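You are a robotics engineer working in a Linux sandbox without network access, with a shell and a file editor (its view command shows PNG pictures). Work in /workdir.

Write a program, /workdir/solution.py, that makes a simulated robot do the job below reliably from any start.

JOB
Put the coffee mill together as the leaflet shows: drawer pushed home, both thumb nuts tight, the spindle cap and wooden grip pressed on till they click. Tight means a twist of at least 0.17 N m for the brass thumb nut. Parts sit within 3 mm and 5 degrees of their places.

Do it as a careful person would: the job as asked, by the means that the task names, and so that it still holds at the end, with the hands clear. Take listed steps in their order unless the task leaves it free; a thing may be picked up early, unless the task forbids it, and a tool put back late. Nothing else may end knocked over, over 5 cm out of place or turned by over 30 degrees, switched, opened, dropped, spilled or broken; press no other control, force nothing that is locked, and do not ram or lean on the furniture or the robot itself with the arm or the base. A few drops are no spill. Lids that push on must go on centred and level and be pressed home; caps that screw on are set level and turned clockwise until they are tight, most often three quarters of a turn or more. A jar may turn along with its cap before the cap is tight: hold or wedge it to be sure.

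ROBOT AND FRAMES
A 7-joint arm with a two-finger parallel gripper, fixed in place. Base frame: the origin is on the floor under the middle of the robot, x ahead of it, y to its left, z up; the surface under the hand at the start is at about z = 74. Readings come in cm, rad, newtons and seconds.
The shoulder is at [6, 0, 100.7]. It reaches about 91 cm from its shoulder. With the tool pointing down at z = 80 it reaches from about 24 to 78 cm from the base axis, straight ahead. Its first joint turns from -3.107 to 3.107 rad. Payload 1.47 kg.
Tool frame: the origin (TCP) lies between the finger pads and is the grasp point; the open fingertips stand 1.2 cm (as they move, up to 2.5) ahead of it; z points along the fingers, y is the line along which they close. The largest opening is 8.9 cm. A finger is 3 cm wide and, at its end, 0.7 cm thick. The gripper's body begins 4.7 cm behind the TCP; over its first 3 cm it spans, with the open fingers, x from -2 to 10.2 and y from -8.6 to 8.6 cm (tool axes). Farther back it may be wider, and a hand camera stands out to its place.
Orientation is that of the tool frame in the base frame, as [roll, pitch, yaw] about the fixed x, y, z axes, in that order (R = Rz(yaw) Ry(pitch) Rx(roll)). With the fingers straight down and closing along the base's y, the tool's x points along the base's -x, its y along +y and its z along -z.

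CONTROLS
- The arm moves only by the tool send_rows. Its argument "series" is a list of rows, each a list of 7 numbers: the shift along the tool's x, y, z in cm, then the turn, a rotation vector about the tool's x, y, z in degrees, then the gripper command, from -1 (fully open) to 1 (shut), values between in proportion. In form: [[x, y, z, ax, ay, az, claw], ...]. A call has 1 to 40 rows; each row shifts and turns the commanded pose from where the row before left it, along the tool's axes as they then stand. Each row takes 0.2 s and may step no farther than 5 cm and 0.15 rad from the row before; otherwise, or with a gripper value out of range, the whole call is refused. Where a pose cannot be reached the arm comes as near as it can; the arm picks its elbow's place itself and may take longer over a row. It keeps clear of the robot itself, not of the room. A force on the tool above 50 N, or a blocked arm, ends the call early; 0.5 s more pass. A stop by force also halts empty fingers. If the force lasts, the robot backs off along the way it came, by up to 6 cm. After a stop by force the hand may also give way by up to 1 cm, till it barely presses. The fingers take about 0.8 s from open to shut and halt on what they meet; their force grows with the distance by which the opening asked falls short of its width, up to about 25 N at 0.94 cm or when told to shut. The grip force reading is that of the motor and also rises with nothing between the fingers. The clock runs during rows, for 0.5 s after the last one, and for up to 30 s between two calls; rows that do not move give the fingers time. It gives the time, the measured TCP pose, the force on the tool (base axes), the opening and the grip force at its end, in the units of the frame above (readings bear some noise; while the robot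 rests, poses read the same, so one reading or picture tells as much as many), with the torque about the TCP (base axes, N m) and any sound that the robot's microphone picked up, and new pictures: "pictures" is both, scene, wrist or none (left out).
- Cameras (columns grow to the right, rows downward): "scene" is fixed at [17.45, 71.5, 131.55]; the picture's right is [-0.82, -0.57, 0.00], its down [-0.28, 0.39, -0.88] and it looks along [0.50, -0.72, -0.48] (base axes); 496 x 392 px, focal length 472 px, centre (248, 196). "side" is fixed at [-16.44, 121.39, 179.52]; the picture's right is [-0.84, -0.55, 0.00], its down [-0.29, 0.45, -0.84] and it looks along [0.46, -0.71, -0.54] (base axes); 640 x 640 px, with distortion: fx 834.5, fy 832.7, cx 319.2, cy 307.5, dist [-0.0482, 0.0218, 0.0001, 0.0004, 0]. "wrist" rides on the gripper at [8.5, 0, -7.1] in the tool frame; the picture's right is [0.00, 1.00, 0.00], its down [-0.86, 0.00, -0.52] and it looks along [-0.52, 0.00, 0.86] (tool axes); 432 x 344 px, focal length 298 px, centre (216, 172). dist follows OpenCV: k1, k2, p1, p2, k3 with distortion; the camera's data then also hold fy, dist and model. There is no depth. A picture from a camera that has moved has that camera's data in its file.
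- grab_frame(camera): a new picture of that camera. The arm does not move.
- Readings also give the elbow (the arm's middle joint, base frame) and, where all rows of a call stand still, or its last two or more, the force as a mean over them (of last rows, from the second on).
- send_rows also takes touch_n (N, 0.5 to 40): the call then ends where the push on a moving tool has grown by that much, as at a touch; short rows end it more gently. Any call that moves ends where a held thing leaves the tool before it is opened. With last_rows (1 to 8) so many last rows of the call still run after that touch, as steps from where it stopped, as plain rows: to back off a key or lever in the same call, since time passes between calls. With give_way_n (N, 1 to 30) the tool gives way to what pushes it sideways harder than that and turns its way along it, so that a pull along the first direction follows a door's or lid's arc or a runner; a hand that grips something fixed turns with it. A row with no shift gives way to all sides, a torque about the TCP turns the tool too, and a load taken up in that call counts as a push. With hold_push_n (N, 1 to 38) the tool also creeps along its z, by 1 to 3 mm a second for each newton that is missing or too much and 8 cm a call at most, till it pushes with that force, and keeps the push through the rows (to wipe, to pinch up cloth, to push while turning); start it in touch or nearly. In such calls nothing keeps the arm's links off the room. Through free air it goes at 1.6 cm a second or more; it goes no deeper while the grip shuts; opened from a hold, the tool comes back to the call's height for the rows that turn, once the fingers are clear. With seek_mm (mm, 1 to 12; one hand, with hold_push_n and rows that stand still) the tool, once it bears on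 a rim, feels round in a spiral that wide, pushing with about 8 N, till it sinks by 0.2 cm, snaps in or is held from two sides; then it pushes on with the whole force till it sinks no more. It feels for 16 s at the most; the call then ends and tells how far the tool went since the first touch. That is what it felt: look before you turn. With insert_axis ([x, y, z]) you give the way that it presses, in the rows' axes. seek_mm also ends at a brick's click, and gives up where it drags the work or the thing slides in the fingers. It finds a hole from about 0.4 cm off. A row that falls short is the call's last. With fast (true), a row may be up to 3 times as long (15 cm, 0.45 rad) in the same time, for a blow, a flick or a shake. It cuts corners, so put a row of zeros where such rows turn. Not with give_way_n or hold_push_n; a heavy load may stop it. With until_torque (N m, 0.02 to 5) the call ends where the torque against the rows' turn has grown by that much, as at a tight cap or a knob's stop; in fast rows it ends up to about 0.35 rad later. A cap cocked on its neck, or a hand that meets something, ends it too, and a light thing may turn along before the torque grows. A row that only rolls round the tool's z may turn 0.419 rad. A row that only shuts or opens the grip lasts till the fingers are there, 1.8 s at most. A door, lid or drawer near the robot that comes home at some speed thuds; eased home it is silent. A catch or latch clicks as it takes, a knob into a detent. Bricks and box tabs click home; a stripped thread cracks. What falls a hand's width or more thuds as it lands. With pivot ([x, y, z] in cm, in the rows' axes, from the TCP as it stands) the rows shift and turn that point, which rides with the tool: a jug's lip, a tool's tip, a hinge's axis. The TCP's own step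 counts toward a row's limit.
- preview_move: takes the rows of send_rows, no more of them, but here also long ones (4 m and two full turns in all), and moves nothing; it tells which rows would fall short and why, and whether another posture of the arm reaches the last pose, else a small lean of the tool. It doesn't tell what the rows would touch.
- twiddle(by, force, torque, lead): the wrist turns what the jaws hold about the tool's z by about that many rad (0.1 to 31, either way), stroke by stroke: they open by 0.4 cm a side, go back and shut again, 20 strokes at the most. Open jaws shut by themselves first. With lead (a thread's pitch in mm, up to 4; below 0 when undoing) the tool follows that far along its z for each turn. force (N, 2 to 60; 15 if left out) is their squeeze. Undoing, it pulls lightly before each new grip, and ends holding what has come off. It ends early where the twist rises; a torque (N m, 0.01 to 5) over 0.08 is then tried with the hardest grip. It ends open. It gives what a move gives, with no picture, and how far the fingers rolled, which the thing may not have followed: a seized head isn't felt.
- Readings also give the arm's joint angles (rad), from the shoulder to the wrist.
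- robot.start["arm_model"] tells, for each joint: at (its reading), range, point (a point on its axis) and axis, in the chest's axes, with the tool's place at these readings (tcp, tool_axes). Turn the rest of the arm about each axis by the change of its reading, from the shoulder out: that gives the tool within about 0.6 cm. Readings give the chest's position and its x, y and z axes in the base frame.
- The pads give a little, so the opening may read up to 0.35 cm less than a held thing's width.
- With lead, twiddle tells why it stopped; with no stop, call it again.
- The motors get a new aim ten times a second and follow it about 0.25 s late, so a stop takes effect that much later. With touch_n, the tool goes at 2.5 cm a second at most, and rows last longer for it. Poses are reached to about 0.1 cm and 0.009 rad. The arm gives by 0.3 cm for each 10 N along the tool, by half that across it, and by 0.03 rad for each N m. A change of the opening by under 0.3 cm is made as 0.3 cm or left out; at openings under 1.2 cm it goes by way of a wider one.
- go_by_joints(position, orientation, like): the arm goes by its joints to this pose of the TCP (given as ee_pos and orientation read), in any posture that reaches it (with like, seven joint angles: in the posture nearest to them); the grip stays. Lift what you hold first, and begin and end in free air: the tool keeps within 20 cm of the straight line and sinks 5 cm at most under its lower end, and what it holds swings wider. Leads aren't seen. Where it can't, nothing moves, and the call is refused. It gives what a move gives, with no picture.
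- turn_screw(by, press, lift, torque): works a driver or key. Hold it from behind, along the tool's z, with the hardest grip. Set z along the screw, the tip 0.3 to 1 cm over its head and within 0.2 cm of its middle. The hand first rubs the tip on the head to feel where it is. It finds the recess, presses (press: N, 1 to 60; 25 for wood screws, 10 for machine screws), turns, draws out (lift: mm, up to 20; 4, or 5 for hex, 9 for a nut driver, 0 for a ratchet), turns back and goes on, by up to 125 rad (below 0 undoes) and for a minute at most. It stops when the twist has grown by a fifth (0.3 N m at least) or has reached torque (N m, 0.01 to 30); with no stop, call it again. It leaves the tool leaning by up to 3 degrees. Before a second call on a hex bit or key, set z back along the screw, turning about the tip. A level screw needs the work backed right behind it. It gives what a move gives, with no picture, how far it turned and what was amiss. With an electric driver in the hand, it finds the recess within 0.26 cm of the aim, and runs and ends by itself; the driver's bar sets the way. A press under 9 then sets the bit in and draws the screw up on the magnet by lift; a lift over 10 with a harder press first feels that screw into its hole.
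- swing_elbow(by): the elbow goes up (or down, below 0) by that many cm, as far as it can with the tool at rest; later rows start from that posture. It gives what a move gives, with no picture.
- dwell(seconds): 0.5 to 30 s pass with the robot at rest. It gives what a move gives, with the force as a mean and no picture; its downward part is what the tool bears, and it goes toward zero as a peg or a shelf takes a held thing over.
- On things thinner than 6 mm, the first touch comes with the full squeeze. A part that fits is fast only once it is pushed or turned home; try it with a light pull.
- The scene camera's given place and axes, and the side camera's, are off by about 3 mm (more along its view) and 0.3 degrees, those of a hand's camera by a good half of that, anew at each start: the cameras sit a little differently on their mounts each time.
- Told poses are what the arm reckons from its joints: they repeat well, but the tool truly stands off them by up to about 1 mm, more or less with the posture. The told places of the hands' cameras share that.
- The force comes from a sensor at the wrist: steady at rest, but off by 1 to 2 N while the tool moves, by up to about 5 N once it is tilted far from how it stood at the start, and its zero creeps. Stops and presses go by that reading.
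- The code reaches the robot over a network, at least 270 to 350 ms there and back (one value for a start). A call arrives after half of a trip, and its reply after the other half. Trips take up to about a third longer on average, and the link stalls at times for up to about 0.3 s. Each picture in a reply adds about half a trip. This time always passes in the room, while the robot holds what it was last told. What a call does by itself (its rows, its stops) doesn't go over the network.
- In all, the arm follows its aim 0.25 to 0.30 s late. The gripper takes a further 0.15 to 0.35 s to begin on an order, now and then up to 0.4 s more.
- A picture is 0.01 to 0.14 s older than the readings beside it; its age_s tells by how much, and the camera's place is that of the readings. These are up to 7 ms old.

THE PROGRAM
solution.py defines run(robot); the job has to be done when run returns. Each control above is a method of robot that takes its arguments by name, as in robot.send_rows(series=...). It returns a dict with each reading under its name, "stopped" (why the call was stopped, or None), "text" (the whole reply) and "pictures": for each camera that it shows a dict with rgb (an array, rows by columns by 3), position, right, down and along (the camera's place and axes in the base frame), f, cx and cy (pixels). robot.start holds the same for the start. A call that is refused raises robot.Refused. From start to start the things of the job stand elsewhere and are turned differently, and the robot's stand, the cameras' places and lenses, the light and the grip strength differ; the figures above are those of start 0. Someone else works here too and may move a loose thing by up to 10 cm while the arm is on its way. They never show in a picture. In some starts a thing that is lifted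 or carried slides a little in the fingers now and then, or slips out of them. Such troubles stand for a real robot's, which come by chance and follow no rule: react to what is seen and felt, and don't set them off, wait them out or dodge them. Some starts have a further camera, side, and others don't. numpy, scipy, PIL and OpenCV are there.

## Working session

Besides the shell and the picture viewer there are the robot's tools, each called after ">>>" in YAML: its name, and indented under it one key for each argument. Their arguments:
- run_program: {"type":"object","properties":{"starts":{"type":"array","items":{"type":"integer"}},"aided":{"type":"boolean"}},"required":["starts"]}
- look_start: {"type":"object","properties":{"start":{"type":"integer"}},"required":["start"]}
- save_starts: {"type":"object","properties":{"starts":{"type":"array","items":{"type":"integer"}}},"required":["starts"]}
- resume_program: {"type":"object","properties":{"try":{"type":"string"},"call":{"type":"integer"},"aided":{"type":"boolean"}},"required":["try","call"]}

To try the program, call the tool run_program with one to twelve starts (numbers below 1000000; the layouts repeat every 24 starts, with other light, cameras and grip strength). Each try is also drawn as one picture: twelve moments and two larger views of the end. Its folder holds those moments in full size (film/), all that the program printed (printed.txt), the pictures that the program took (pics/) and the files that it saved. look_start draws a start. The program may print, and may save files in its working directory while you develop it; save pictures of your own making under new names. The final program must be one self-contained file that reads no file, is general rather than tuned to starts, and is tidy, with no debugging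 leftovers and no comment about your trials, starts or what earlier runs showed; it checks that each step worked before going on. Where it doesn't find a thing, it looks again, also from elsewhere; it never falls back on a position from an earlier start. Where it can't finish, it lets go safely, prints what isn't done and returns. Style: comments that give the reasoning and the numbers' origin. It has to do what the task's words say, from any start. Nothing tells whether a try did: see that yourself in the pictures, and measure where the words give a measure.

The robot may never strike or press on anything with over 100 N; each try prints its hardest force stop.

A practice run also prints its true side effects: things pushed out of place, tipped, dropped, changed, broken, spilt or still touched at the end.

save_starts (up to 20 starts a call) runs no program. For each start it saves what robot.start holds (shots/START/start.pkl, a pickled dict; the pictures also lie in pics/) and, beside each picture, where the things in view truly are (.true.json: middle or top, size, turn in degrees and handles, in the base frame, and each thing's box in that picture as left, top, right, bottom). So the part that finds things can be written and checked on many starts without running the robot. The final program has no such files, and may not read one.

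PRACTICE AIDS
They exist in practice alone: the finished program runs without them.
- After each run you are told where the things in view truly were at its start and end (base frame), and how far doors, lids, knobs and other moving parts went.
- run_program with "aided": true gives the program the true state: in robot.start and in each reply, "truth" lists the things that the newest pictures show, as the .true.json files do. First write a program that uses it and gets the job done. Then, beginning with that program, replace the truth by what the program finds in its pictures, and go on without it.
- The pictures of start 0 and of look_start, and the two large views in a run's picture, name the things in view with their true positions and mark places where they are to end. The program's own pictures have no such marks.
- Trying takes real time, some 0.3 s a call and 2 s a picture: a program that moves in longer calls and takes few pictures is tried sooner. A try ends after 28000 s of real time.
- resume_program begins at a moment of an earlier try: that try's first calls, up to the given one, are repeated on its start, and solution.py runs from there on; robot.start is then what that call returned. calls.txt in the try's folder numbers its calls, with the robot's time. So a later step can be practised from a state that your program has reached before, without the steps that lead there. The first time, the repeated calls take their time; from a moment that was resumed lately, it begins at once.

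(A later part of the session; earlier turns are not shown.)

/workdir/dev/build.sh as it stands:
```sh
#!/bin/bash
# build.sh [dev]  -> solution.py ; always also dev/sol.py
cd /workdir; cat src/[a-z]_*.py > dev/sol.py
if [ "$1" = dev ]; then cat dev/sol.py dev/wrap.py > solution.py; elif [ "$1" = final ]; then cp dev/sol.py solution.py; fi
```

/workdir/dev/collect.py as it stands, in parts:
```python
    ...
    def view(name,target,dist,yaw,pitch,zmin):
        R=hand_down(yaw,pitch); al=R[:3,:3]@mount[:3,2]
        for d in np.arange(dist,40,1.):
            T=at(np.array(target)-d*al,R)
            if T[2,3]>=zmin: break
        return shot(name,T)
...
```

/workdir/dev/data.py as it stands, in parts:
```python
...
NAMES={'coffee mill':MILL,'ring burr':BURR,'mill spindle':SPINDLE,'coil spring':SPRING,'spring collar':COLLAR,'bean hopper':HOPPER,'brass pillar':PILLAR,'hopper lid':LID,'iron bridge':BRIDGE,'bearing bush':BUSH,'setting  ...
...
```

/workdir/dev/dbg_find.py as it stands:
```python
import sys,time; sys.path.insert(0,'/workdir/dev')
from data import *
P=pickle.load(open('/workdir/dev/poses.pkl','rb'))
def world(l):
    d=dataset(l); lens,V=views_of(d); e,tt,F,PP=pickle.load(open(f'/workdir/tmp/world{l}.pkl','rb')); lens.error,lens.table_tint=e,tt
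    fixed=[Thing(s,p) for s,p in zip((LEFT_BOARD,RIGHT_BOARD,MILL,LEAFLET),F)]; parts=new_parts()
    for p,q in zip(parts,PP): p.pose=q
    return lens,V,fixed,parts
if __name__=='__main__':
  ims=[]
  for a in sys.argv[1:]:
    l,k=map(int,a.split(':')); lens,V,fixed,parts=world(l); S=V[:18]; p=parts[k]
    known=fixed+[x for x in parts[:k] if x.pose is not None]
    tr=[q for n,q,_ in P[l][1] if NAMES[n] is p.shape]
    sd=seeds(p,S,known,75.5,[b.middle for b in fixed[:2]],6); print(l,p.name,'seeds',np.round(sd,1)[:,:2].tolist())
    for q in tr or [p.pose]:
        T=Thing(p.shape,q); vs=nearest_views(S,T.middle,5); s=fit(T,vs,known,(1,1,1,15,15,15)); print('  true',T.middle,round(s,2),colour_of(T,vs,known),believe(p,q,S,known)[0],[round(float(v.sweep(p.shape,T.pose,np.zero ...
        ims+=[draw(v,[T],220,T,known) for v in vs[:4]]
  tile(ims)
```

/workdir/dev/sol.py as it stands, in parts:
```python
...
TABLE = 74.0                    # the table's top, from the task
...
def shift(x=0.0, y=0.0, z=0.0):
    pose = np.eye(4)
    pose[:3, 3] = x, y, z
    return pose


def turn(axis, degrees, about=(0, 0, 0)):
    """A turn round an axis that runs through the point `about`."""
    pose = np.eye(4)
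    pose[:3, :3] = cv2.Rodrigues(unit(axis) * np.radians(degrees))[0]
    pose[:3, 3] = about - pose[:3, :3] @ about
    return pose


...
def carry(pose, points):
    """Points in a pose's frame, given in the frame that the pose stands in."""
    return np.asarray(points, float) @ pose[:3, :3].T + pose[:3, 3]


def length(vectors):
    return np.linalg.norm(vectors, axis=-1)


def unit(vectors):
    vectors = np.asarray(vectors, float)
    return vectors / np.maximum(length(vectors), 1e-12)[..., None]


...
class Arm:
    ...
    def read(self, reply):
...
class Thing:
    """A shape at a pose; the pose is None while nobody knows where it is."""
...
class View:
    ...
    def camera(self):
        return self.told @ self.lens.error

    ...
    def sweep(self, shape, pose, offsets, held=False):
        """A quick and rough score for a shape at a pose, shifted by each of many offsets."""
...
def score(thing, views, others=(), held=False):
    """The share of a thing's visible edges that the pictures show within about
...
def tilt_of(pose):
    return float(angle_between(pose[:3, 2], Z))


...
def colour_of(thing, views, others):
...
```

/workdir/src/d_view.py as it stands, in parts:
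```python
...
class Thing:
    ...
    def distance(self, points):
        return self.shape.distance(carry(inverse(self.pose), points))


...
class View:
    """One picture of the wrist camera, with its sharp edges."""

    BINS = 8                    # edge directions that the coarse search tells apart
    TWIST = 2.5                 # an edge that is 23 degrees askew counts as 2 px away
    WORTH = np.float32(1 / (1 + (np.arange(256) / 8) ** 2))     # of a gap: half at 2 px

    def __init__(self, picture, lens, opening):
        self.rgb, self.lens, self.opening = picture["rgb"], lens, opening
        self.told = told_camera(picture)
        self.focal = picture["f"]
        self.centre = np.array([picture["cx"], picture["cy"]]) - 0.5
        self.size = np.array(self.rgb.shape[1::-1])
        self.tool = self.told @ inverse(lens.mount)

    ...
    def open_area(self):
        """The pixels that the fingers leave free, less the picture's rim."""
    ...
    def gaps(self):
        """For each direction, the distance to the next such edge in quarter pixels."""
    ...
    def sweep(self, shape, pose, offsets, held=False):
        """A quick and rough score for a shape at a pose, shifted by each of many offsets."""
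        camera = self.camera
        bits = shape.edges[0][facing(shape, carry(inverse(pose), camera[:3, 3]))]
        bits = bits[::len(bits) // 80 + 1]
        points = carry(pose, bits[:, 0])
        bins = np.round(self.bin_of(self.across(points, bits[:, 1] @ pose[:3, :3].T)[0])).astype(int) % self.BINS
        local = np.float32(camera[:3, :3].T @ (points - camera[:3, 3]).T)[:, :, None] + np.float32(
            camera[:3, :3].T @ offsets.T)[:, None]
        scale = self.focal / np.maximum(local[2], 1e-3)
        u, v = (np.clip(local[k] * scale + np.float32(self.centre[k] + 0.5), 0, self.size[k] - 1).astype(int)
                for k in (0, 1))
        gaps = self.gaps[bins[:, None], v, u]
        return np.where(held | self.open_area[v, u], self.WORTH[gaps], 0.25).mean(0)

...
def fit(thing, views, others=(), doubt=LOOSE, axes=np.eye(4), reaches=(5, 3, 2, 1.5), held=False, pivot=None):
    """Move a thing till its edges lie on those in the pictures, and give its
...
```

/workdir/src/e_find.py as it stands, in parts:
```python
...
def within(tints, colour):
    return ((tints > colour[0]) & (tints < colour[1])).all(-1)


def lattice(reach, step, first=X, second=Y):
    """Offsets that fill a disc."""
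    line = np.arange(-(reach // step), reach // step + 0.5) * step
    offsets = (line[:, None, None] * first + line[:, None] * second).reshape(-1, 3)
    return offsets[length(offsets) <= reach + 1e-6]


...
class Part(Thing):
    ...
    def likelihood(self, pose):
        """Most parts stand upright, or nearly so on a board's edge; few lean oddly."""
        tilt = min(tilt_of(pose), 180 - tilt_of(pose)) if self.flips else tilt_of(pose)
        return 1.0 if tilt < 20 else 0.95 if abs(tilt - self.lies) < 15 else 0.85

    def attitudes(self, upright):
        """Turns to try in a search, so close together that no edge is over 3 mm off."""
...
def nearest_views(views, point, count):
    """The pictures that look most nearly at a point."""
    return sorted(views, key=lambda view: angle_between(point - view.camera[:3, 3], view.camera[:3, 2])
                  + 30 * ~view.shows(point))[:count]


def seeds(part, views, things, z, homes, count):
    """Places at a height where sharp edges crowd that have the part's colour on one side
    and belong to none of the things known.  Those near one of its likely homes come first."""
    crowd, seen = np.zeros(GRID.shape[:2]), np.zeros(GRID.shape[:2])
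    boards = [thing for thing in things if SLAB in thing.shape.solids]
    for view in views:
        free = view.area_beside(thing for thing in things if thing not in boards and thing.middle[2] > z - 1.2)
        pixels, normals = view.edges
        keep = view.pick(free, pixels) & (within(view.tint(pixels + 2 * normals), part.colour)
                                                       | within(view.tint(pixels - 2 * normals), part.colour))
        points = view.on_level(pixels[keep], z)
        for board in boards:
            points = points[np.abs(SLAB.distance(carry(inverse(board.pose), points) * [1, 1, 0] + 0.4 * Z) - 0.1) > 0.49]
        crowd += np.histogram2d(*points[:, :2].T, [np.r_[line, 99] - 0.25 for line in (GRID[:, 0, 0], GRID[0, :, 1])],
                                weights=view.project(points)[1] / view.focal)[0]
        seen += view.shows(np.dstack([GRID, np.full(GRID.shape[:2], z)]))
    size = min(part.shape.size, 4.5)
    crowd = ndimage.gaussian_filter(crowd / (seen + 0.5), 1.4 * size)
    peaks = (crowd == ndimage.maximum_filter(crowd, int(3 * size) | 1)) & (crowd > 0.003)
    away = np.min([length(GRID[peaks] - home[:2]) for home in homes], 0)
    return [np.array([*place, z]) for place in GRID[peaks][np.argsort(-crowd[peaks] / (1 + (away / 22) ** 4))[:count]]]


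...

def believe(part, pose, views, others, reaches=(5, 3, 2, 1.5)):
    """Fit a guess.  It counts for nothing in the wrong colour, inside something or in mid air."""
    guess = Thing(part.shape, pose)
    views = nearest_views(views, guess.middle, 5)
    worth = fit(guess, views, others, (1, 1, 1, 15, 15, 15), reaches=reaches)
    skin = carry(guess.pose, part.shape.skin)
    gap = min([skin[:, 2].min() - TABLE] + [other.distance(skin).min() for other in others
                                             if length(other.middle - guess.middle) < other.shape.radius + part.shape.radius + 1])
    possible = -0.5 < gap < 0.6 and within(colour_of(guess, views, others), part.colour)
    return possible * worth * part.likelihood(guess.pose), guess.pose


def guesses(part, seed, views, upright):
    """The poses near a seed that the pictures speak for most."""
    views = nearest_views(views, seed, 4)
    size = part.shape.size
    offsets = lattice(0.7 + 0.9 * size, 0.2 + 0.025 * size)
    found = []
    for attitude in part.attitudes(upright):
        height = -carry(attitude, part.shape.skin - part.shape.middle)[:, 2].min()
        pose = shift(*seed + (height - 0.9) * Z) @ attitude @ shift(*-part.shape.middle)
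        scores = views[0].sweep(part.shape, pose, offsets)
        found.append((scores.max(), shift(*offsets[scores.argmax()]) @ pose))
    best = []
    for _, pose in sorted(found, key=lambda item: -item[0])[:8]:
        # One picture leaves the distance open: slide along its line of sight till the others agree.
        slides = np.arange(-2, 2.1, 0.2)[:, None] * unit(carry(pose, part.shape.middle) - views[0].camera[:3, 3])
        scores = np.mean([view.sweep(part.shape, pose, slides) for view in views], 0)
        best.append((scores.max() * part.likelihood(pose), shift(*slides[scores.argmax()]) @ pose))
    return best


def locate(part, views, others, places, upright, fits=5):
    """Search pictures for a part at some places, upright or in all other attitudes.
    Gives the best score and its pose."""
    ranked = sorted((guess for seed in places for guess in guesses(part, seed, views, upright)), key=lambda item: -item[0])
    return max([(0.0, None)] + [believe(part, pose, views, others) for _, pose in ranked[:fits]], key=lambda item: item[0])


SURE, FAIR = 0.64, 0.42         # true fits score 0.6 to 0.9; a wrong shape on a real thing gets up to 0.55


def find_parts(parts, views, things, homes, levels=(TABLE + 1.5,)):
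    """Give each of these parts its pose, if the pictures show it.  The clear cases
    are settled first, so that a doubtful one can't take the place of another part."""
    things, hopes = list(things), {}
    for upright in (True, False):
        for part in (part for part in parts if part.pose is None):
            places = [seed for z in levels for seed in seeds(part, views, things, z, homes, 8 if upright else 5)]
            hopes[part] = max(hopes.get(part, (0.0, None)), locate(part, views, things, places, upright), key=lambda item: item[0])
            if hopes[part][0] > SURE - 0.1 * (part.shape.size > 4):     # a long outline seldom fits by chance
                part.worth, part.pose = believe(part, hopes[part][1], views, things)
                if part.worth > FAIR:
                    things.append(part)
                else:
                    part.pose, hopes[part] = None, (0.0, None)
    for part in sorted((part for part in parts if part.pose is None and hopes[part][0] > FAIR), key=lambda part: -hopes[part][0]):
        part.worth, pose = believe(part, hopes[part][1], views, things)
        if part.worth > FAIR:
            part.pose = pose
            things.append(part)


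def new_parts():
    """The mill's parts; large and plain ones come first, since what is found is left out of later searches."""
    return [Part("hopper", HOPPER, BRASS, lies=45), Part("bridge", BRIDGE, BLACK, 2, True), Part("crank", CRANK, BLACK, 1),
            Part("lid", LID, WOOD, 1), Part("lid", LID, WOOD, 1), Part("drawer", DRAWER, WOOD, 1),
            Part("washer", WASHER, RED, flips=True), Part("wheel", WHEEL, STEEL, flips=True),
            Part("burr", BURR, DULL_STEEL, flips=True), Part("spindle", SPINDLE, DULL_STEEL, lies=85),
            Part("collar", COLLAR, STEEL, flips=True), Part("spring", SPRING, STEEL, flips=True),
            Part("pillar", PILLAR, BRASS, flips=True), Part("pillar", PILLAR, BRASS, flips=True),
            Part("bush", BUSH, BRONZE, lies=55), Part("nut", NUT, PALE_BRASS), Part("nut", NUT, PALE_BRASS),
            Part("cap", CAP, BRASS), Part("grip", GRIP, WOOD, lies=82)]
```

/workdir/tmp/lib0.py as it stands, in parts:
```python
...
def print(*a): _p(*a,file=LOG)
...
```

View /workdir/tmp/z.png

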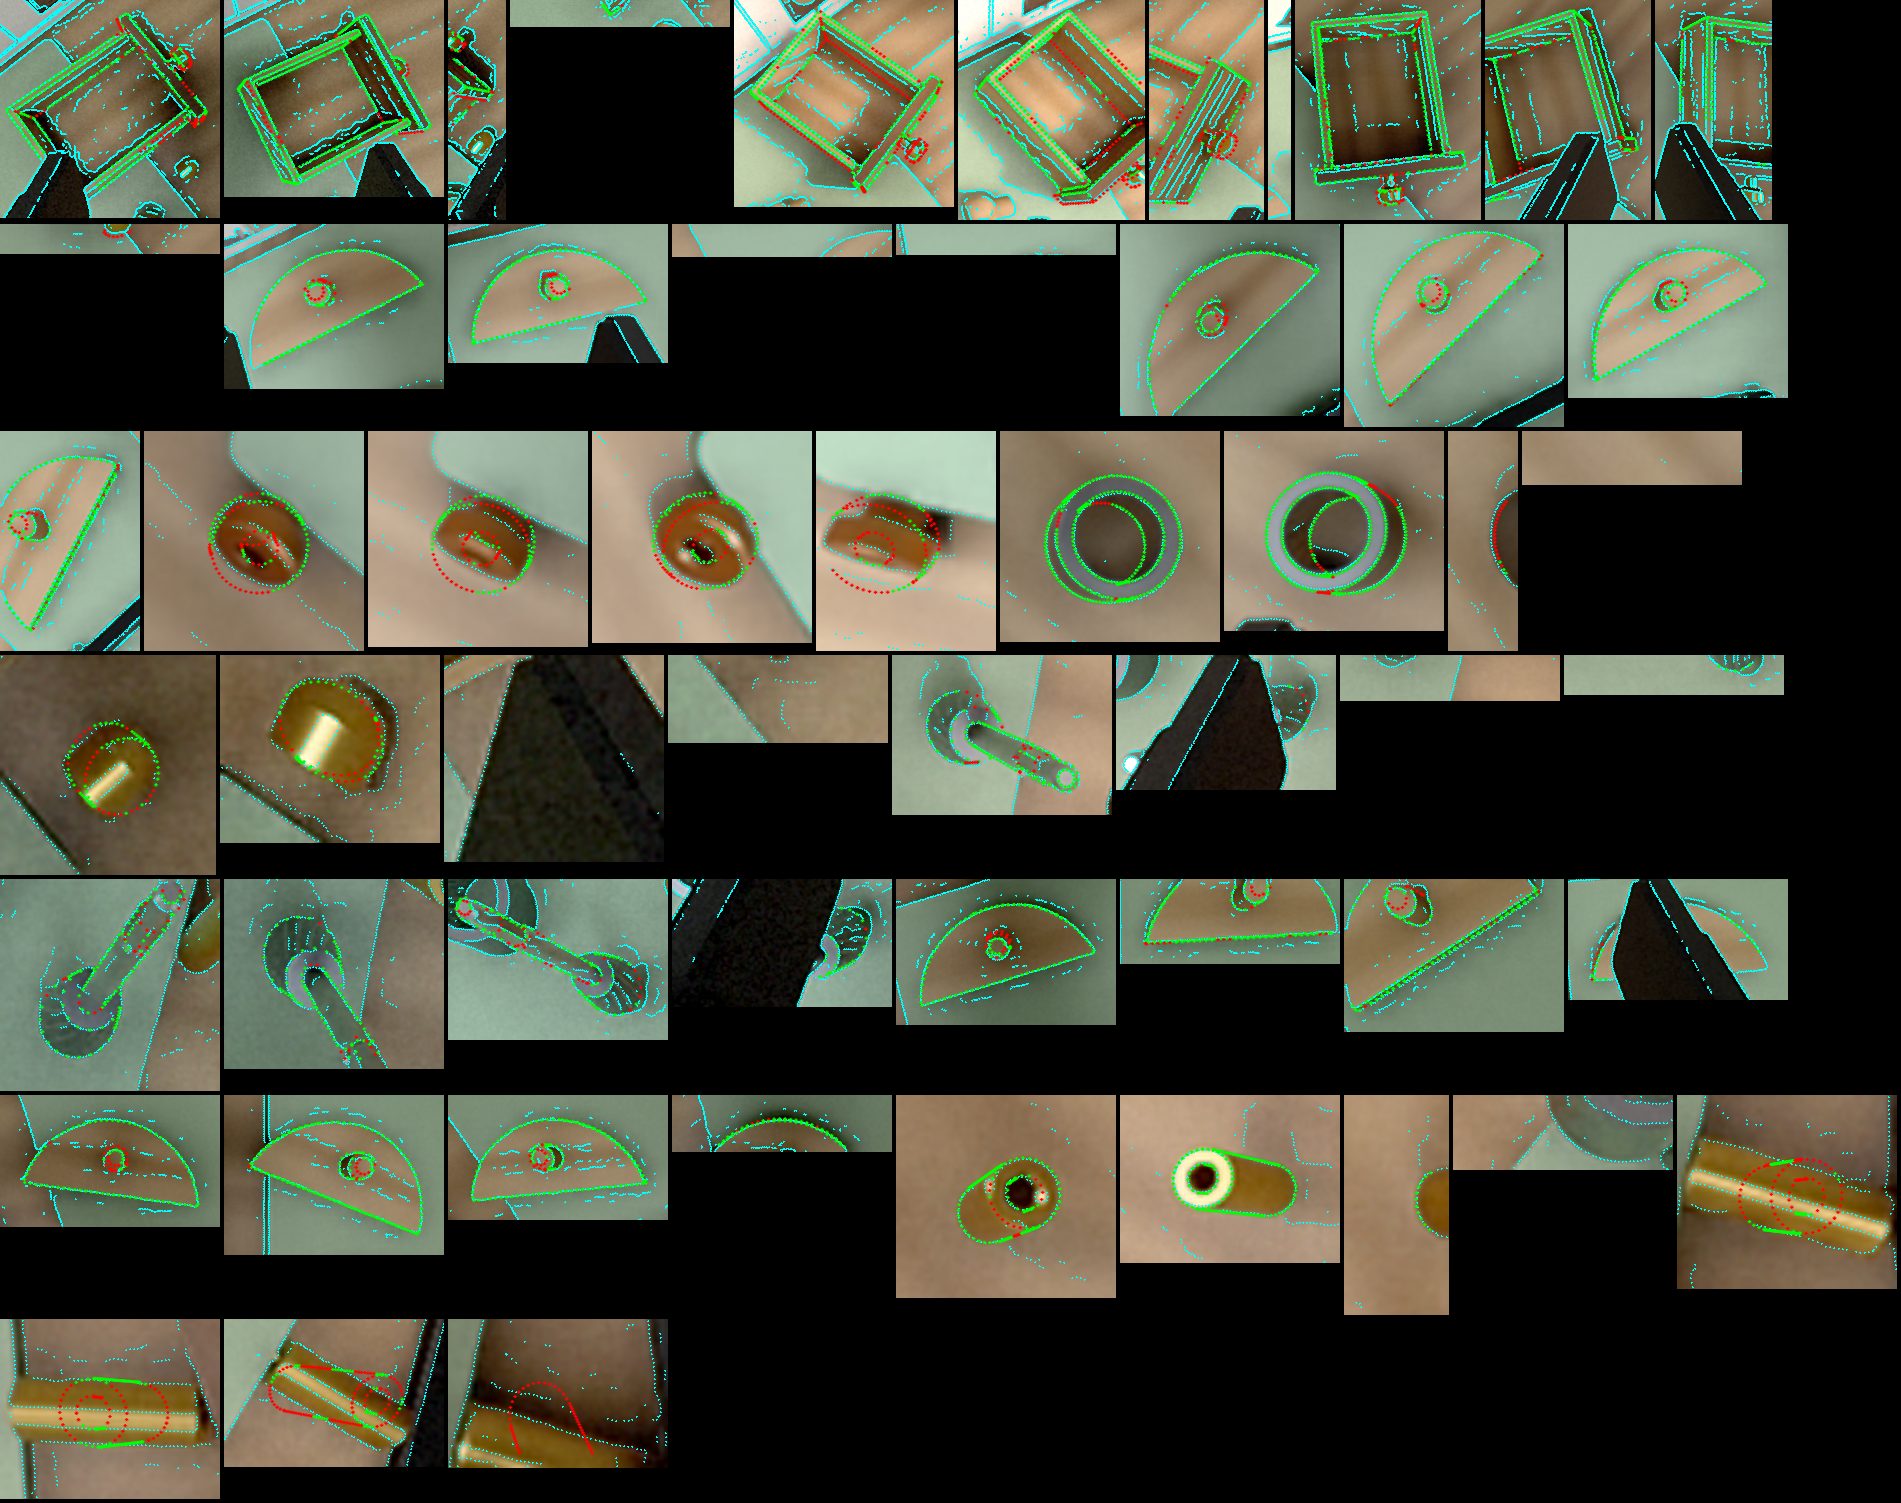

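```bash
cd /workdir; python - <<'E'
s=open('/workdir/src/e_find.py').read()
i=s.index('def guesses'); j=s.index('SURE, FAIR')
s=s[:i]+'''def best_shift(shape, pose, views, offsets, held=False):
    scores = np.mean([view.sweep(shape, pose, offsets, held) for view in views], 0)
    return scores.max(), shift(*offsets[scores.argmax()]) @ pose


def first(pair):
    return pair[0]


def guesses(part, seed, views, upright):
    """The poses near a seed that the pictures speak for most."""
    size = part.shape.size
    views, offsets = nearest_views(views, seed, 4), lattice(0.7 + 0.9 * size, 0.2 + 0.025 * size)
    found = []
    for attitude in part.attitudes(upright):
        height = -carry(attitude, part.shape.skin - part.shape.middle)[:, 2].min()
        pose = shift(*seed + (height - 0.9) * Z) @ attitude @ shift(*-part.shape.middle)
        found.append(best_shift(part.shape, pose, views[:2 if size > 4 else 1], offsets))
    best = []
    for _, pose in sorted(found, key=first)[-10:]:
        # One picture leaves the distance open: slide along its line of sight till the others agree.
        sight = unit(carry(pose, part.shape.middle) - views[0].camera[:3, 3])
        worth, pose = best_shift(part.shape, pose, views, np.arange(-2, 2.1, 0.2)[:, None] * sight)
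        best.append((worth * part.likelihood(pose), pose))
    return best


def climb(shape, pose, views):
    """Better a guess in steps that are wide enough to get past a neighbouring edge."""
    cube = 0.2 * np.array(list(itertools.product(range(-3, 4), repeat=3)))
    step = min(12, np.degrees(0.4 / shape.size))
    worth, pose = best_shift(shape, pose, views, cube)
    for _ in range(4):
        middle = carry(pose, shape.middle)
        turned = max((best_shift(shape, turn(axis, sign * step, middle) @ pose, views, cube[length(cube) < 0.45])
                      for axis in (X, Y, Z) for sign in (1, -1)), key=first)
        if turned[0] < worth + 0.005:
            break
        worth, pose = turned
    return pose


def locate(part, views, others, places, upright, fits=6):
    """Search pictures for a part at some places, upright or in all other attitudes.
    Gives the best score and its pose."""
    best = 0.0, None
    for _, pose in sorted((guess for seed in places for guess in guesses(part, seed, views, upright)), key=first)[::-1][:fits]:
        pose = climb(part.shape, pose, nearest_views(views, carry(pose, part.shape.middle), 4))
        best = max(best, believe(part, pose, views, others), key=first)
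        if best[0] > 0.75:
            break
    return best


'''+s[j:]
s=s.replace("seeds(part, views, things, z, homes, 8 if upright else 5)","seeds(part, views, things, z, homes, int(np.clip((28 if upright else 12) / part.shape.size, 3, 14)))")
s=s.replace("key=lambda item: item[0])","key=first)").replace("(away / 22)","(away / 28)").replace("reaches=(5, 3, 2, 1.5)):\n    \"\"\"Fit a guess","reaches=(3, 2, 2, 1.5)):\n    \"\"\"Fit a guess")
open('/workdir/src/e_find.py','w').write(s)
E
cd dev; bash build.sh; export OMP_NUM_THREADS=1 OPENBLAS_NUM_THREADS=1;(python t_find.py $(seq 0 11) > /tmp/o1 2>&1 & python t_find.py $(seq 12 23) > /tmp/o2 2>&1; wait); cat /tmp/o1 /tmp/o2
```

```text
0 20s !!spindle missing
1 15s drawer 0.53 e0.7 [68.9, -43.1, 76.4] t1 | pillar 0.68 e0.5 [69.9, 28.2, 77.5] t9 | cap 0.56 e0.0 [60.8, -43.5, 75.0] t10
2 10s 
3 10s nut 0.71 e0.0 [55.9, 35.3, 75.0] t43
4 10s pillar 0.78 e0.1 [61.9, 28.2, 74.8] t90
5 11s pillar 0.56 e0.6 [65.7, 10.2, 75.0] t87 | cap 0.55 e0.0 [47.2, -28.2, 74.8] t21
6 10s 
7 11s 
8 10s spring 0.65 e0.4 [64.7, 24.4, 76.2] t3
9 10s 
10 10s nut 0.78 e6.6 [52.5, 33.3, 75.4] t6
11 14s lid 0.48 e1.0 [65.7, -26.0, 74.9] t171 | !!bush missing
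12 11s nut 0.66 e0.0 [57.6, 25.4, 74.9] t40
13 10s 
14 10s grip 0.50 e0.0 [42.3, -46.9, 75.2] t73
15 11s spindle 0.55 e0.6 [74.5, 20.7, 80.9] t0
16 11s cap 0.76 e0.0 [47.3, -19.0, 74.9] t92
17 10s 
18 10s 
19 11s 
20 11s 
21 12s 
22 9s 
23 11s lid 0.77 e0.5 [73.6, -15.1, 76.4] t11 | nut 0.68 e0.0 [58.7, 46.0, 75.1] t89
```

```bash
cd /workdir/dev; export OMP_NUM_THREADS=1 OPENBLAS_NUM_THREADS=1; cat > /tmp/h.py <<'E'
import sys; sys.path.insert(0,'/workdir/dev')
from dbg_find import *
import sol
for a in sys.argv[1:]:
    l,k,up=map(int,a.split(':')); lens,V,fixed,parts=world(l); S=V[:18]; p=parts[k]
    known=fixed+[x for x in parts if x.pose is not None and x is not p and (x.shape is not p.shape or parts.index(x)<k)]
    pl=seeds(p,S,known,75.5,[b.middle for b in fixed[:2]],int(np.clip((28 if up else 12) / p.shape.size, 3, 14))); print(a,p.name,np.round(pl,1)[:,:2].tolist(),[carry(q,p.shape.middle) for n,q,_ in P[l][1] if NAMES[n] is p.shape])
    for w,pose in sorted((g for s in pl for g in guesses(p,s,S,up)),key=first)[::-1][:6]:
        q=climb(p.shape,pose,nearest_views(S,carry(pose,p.shape.middle),4)); b=believe(p,q,S,known); T=Thing(p.shape,b[1]); vs=nearest_views(S,T.middle,5)
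        print('  ',round(float(w),2),carry(pose,p.shape.middle),round(tilt_of(pose)),'->',carry(q,p.shape.middle),round(tilt_of(q)),'->',round(b[0],2),T.middle,round(tilt_of(b[1])),round(score(T,vs,known),2),colour_of(T,vs,known))
E
python /tmp/h.py 0:9:1 1:5:1 11:4:1 11:14:0 5:17:0 1:17:0
```

```text
0:9:1 spindle [[74.5, 6.5], [58.0, 13.0], [68.5, 25.5], [76.5, -31.0]] [array([74.57,  5.47, 81.45])]
   0.37 [74.53  5.73 81.42] 0 -> [74.53  5.73 81.42] 0 -> 0.65 [74.58  5.58 81.46] 0 0.65 [-0.29  0.07 -0.92]
   0.33 [68.52 24.89 81.61] 0 -> [68.72 24.89 81.21] 3 -> 0.34 [68.74 24.92 80.97] 2 0.34 [-0.37  0.03 -0.33]
   0.26 [ 82.19 -29.94  81.59] 0 -> [ 82.79 -29.94  82.19] 0 -> 0.0 [ 82.78 -29.93  82.21] 0 0.26 [-0.21  0.06 -0.12]
   0.24 [61.61  9.41 79.45] 0 -> [61.81  8.81 80.05] 10 -> 0.28 [61.76  8.87 80.33] 11 0.28 [-0.25  0.31 -0.14]
1:5:1 drawer [[66.5, -38.0], [72.5, -47.0], [45.5, 34.0]] [array([ 68.7, -42.9,  77. ])]
   0.43 [ 68.74 -42.78  76.79] 0 -> [ 68.94 -43.18  76.39] 0 -> 0.52 [ 68.88 -43.16  76.28] 1 0.52 [ 0.16 -0.25 -0.83]
   0.43 [ 68.74 -43.17  76.79] 0 -> [ 68.74 -43.17  76.79] 0 -> 0.53 [ 68.8  -43.07  76.92] 2 0.53 [ 0.13 -0.22 -0.78]
   0.42 [ 68.75 -43.23  76.23] 0 -> [ 68.75 -42.83  77.03] 6 -> 0.78 [ 68.79 -42.78  77.07] 7 0.78 [ 0.1  -0.21 -0.74]
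   0.41 [ 69.39 -40.68  75.85] 0 -> [ 69.39 -40.48  76.25] 0 -> 0.42 [ 69.41 -40.45  76.34] 1 0.42 [ 0.07 -0.18 -0.65]
   0.4 [ 68.72 -43.04  75.66] 0 -> [ 68.92 -43.24  76.06] 0 -> 0.52 [ 68.87 -43.17  76.25] 1 0.52 [ 0.17 -0.25 -0.85]
   0.4 [ 69.13 -40.21  75.82] 0 -> [ 69.53 -40.41  75.82] 0 -> 0.0 [ 69.59 -40.48  75.57] 2 0.43 [ 0.06 -0.19 -0.63]
11:4:1 lid [[65.5, -26.0], [46.5, 34.0], [96.5, 11.5], [61.0, 5.0], [96.5, 23.5]] [array([ 75.01, -26.15,  75.94]), array([ 65.5 , -26.02,  75.94])]
   0.59 [ 65.56 -25.75  76.1 ] 0 -> [ 65.56 -25.95  76.1 ] 0 -> 0.79 [ 65.59 -26.04  76.06] 1 0.79 [ 0.01 -0.05  0.05]
   0.59 [ 65.81 -26.3   75.52] 0 -> [ 65.61 -26.1   76.12] 4 -> 0.79 [ 65.59 -26.04  76.06] 1 0.79 [ 0.01 -0.05  0.05]
   0.49 [ 65.84 -26.34  75.72] 0 -> [ 65.64 -26.14  75.92] 0 -> 0.79 [ 65.59 -26.04  76.06] 1 0.79 [ 0.01 -0.05  0.05]
   0.45 [ 65.53 -26.04  75.91] 0 -> [ 65.53 -25.84  76.11] 0 -> 0.79 [ 65.59 -26.04  76.06] 1 0.79 [ 0.01 -0.05  0.05]
   0.41 [46.16 28.97 75.72] 0 -> [45.96 29.17 75.52] 0 -> 0.36 [45.98 28.99 75.45] 8 0.36 [-0.    0.01 -0.1 ]
   0.4 [ 61.53 -27.37  75.9 ] 0 -> [ 61.33 -26.77  76.1 ] 0 -> 0.0 [ 61.37 -26.59  76.38] 9 0.36 [-0.38  0.06  0.07]
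11:14:0 bush [[47.0, 32.5], [49.0, 59.5], [46.0, 57.0], [73.0, -55.0], [77.0, -51.5], [47.0, -66.0], [80.0, -15.0], [82.5, -8.0], [81.0, 4.5], [50.5, 67.5]] [array([47.2, 32.2, 75. ])]
   0.56 [47.15 32.37 74.64] 18 -> [47.15 32.37 74.64] 26 -> 0.49 [47.14 32.32 74.7 ] 21 0.57 [ 0.42 -0.71 -0.99]
   0.55 [46.92 31.9  74.65] 18 -> [46.92 31.9  74.65] 29 -> 0.0 [46.93 32.05 74.3 ] 15 0.52 [ 0.43 -0.74 -1.01]
   0.53 [46.94 32.4  74.84] 18 -> [47.14 32.4  74.64] 23 -> 0.49 [47.14 32.32 74.7 ] 21 0.58 [ 0.44 -0.79 -0.98]
   0.47 [46.9  31.86 74.51] 36 -> [46.9  32.06 74.71] 26 -> 0.5 [46.96 32.12 74.35] 11 0.5 [ 0.43 -0.72 -0.98]
   0.47 [46.96 32.2  75.27] 162 -> [46.96 32.2  75.47] 162 -> 0.38 [46.95 32.18 75.52] 163 0.45 [ 0.44 -0.73 -0.97]
   0.47 [46.91 32.37 75.2 ] 126 -> [46.71 32.37 75.2 ] 126 -> 0.44 [46.74 32.27 75.17] 120 0.51 [ 0.45 -0.82 -0.98]
5:17:0 cap [[46.5, -28.0], [64.5, 10.0], [72.0, -44.0], [55.5, 11.5], [65.5, -48.0], [51.5, -68.0], [47.0, -61.5], [48.5, -65.0], [81.0, 28.0], [82.5, 28.5], [53.0, 12.0], [68.0, -48.0], [76.5, -4.0]] []
   0.57 [ 46.87 -28.21  74.74] 90 -> [ 46.87 -28.21  74.94] 90 -> 0.64 [ 46.85 -28.13  74.88] 85 0.68 [ 0.05 -0.62 -0.56]
   0.55 [ 46.85 -28.16  74.76] 18 -> [ 47.25 -28.16  74.76] 29 -> 0.66 [ 47.24 -28.23  74.72] 15 0.66 [ 0.05 -0.52 -0.71]
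   0.5 [ 47.08 -28.15  74.88] 36 -> [ 47.08 -28.15  74.88] 27 -> 0.56 [ 47.19 -28.23  74.77] 22 0.66 [ 0.03 -0.53 -0.64]
   0.49 [ 46.83 -27.87  74.34] 144 -> [ 47.03 -28.07  74.54] 152 -> 0.0 [ 47.01 -28.11  74.25] 159 0.55 [ 0.06 -0.66 -0.7 ]
   0.47 [ 46.87 -27.99  74.95] 72 -> [ 46.67 -27.99  74.75] 72 -> 0.62 [ 46.89 -28.18  74.9 ] 88 0.65 [ 0.06 -0.71 -0.6 ]
   0.46 [ 47.08 -28.16  74.55] 162 -> [ 47.08 -28.16  74.55] 159 -> 0.0 [ 47.   -28.11  74.24] 159 0.56 [ 0.04 -0.51 -0.64]
1:17:0 cap [[60.5, -43.5], [70.5, 29.0], [65.5, -35.0], [75.5, -12.0], [78.5, -45.0], [47.5, -61.5], [50.5, -66.5], [75.0, -35.5], [72.5, -35.0], [75.0, -49.0], [56.0, 11.5], [69.5, -35.5], [54.5, 12.0]] []
   0.44 [ 60.72 -43.46  75.31] 18 -> [ 60.72 -43.46  75.31] 11 -> 0.57 [ 60.79 -43.51  75.01] 10 0.57 [ 0.17 -1.15 -1.  ]
   0.44 [ 60.95 -43.42  74.91] 18 -> [ 60.95 -43.42  75.11] 18 -> 0.55 [ 60.9  -43.49  75.37] 11 0.55 [ 0.17 -1.11 -1.03]
   0.42 [ 60.72 -43.4   74.5 ] 90 -> [ 60.72 -43.4   74.5 ] 90 -> 0.64 [ 60.79 -43.43  74.47] 91 0.67 [ 0.17 -1.12 -1.07]
   0.41 [ 60.72 -43.46  75.1 ] 90 -> [ 60.72 -43.46  74.9 ] 90 -> 0.7 [ 60.82 -43.59  74.91] 86 0.74 [ 0.21 -1.18 -1.07]
   0.39 [69.84 28.02 76.5 ] 18 -> [70.04 28.02 76.7 ] 16 -> 0.0 [69.98 28.07 76.83] 9 0.73 [-0.22 -0.54 -1.81]
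   0.39 [ 60.72 -43.67  75.11] 18 -> [ 60.72 -43.47  75.31] 8 -> 0.56 [ 60.84 -43.51  74.96] 8 0.56 [ 0.18 -1.14 -1.04]
```

```bash
cd /workdir; python - <<'E'
s=open('/workdir/src/d_view.py').read()
s=s.replace("    WORTH = np.float32(1 / (1 + (np.arange(256) / 8) ** 2))     # of a gap: half at 2 px\n","")
s=s.replace('''        gaps = self.gaps[bins[:, None], v, u]
        return np.where(held | self.open_area[v, u], self.WORTH[gaps], 0.25).mean(0)''','''        gaps = self.gaps[bins[:, None], v, u] / (4 * scale)
        shown = self.open_area[v, u] | held & (v > 0) & (v < self.size[1] - 1)
        return np.where(shown, 1 / (1 + (gaps / 0.18) ** 2), 0.25).mean(0)     # an edge 1.8 mm off counts half''')
s=s.replace("scale = self.focal / np.maximum(local[2], 1e-3)","scale = np.float32(self.focal) / np.maximum(local[2], 1e-3)")
open('/workdir/src/d_view.py','w').write(s)
s=open('/workdir/src/e_find.py').read()
i=s.index('def believe'); j=s.index('def best_shift')
s=s[:i]+'''def belief(part, pose, views, others):
    """The score of a pose.  It counts for nothing in the wrong colour, inside something or in mid air."""
    guess = Thing(part.shape, pose)
    views, skin = nearest_views(views, guess.middle, 5), carry(pose, part.shape.skin)
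    near = [other for other in others if length(other.middle - guess.middle) < other.shape.radius + part.shape.radius + 1]
    gap = min([skin[:, 2].min() - TABLE] + [other.distance(skin).min() for other in near])
    if abs(gap) > 0.7 or not within(colour_of(guess, views, others), part.colour):
        return 0.0
    return score(guess, views, others) * part.likelihood(pose) * (1 - 0.5 * gap ** 2)


'''+s[j:]
s=s.replace('''        pose = climb(part.shape, pose, nearest_views(views, carry(pose, part.shape.middle), 4))
        best = max(best, believe(part, pose, views, others), key=first)
''','''        nearest = nearest_views(views, carry(pose, part.shape.middle), 5)
        guess = Thing(part.shape, climb(part.shape, pose, nearest[:4]))
        fit(guess, nearest, others, (1, 1, 0.3, 15, 15, 15), reaches=(4, 2.5, 2, 1.5))
        best = max(best, (belief(part, guess.pose, views, others), guess.pose), key=first)
''')
i=s.index('def find_parts'); j=s.index('def new_parts')
s=s[:i]+'''def find_parts(parts, views, things, homes, levels=(TABLE + 1.5,)):
    """Give each of these parts its pose, if the pictures show it.  The clear cases
    are settled first, so that a doubtful one can't take the place of another part."""
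    things, hopes = list(things), {part: (0.0, None) for part in parts}

    def settle(part, least):
        if hopes[part][0] > least:
            hopes[part] = belief(part, hopes[part][1], views, things), hopes[part][1]
        if hopes[part][0] > least:
            part.worth, part.pose = hopes.pop(part)
            things.append(part)

    for upright, least in ((True, SURE), (True, SURE - 0.08), (False, SURE)):
        for part in list(hopes):
            count = int(np.clip((28 if upright else 12) / part.shape.size, 3, 14))
            places = [seed for z in levels for seed in seeds(part, views, things, z, homes, count)]
            hopes[part] = max(hopes[part], locate(part, views, things, places, upright), key=first)
            settle(part, least if part.shape.size > 4 else SURE)    # a long outline seldom fits by chance
    for part in sorted(hopes, key=lambda part: -hopes[part][0]):
        settle(part, FAIR)


'''+s[j:]
open('/workdir/src/e_find.py','w').write(s)
E
cd dev; bash build.sh; export OMP_NUM_THREADS=1 OPENBLAS_NUM_THREADS=1;(python t_find.py $(seq 0 11) > /tmp/o1 2>&1 & python t_find.py $(seq 12 23) > /tmp/o2 2>&1; wait); cat /tmp/o1 /tmp/o2
```

```text
0 11s 
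1 19s drawer 0.52 e0.2 [68.8, -43.1, 76.9] t2 | pillar 0.63 e0.5 [70.0, 28.2, 77.5] t10 | cap 0.56 e0.0 [60.7, -43.5, 75.1] t9
2 10s 
3 11s nut 0.71 e0.0 [55.9, 35.3, 75.0] t43
4 11s pillar 0.78 e0.1 [61.9, 28.2, 74.8] t90
5 13s pillar 0.56 e0.6 [65.7, 10.2, 75.0] t87 | cap 0.64 e0.0 [46.9, -28.1, 74.9] t85
6 9s 
7 16s 
8 11s 
9 10s 
10 10s nut 0.78 e6.6 [52.5, 33.3, 75.4] t6
11 13s bush 0.49 e0.3 [47.1, 32.3, 74.7] t21 | grip 0.42 e0.0 [75.3, -52.8, 75.8] t48
12 12s nut 0.66 e0.0 [57.6, 25.4, 74.9] t40
13 10s 
14 10s grip 0.50 e0.0 [42.3, -46.9, 75.2] t74
15 11s 
16 11s cap 0.75 e0.0 [47.3, -19.0, 74.9] t91
17 10s 
18 11s 
19 10s 
20 11s 
21 13s 
22 10s 
23 11s nut 0.66 e0.0 [58.7, 46.0, 75.1] t89
```

```bash
cd /workdir
ls runs | tr '\n' ' '; ls runs/028_start85 | head -20; for r in 018 020 022 024 025 026 027 028; do f=$(ls runs/${r}_*/*.py 2>/dev/null | head -1); echo "== $f"; done
```

```text
003_start0 004_start13 005_start13 006_start13 007_start0 008_start0 009_start13 010_start13 011_start13 012_start13 013_start37 013_start61 013_start85 014_start37 015_start37 016_start37 017_start85 018_start85 019_start85 020_start85 021_start85 022_start85 023_start85 024_start85 025_start85 026_start85 027_start85 028_start85 029_start100 029_start101 029_start102 029_start103 029_start104 029_start105 029_start106 029_start107 029_start96 029_start97 029_start98 029_start99 030_start108 030_start109 030_start110 030_start111 030_start112 030_start113 030_start114 030_start115 030_start116 030_start117 030_start118 030_start119 calls.txt
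dr2_g.pkl
dr2_g.png
dr_g.pkl
dr_g.png
drawer_c.pkl
drawer_c.png
film
film.png
in0.pkl
in0.png
in1.pkl
in1.png
in2.pkl
in2.png
in3.pkl
in3.png
in4.pkl
in4.png
log.txt
== runs/018_start85/solution.py
== runs/020_start85/solution.py
== runs/022_start85/solution.py
== runs/024_start85/solution.py
== runs/025_start85/solution.py
== runs/026_start85/solution.py
== runs/027_start85/solution.py
== runs/028_start85/solution.py
```

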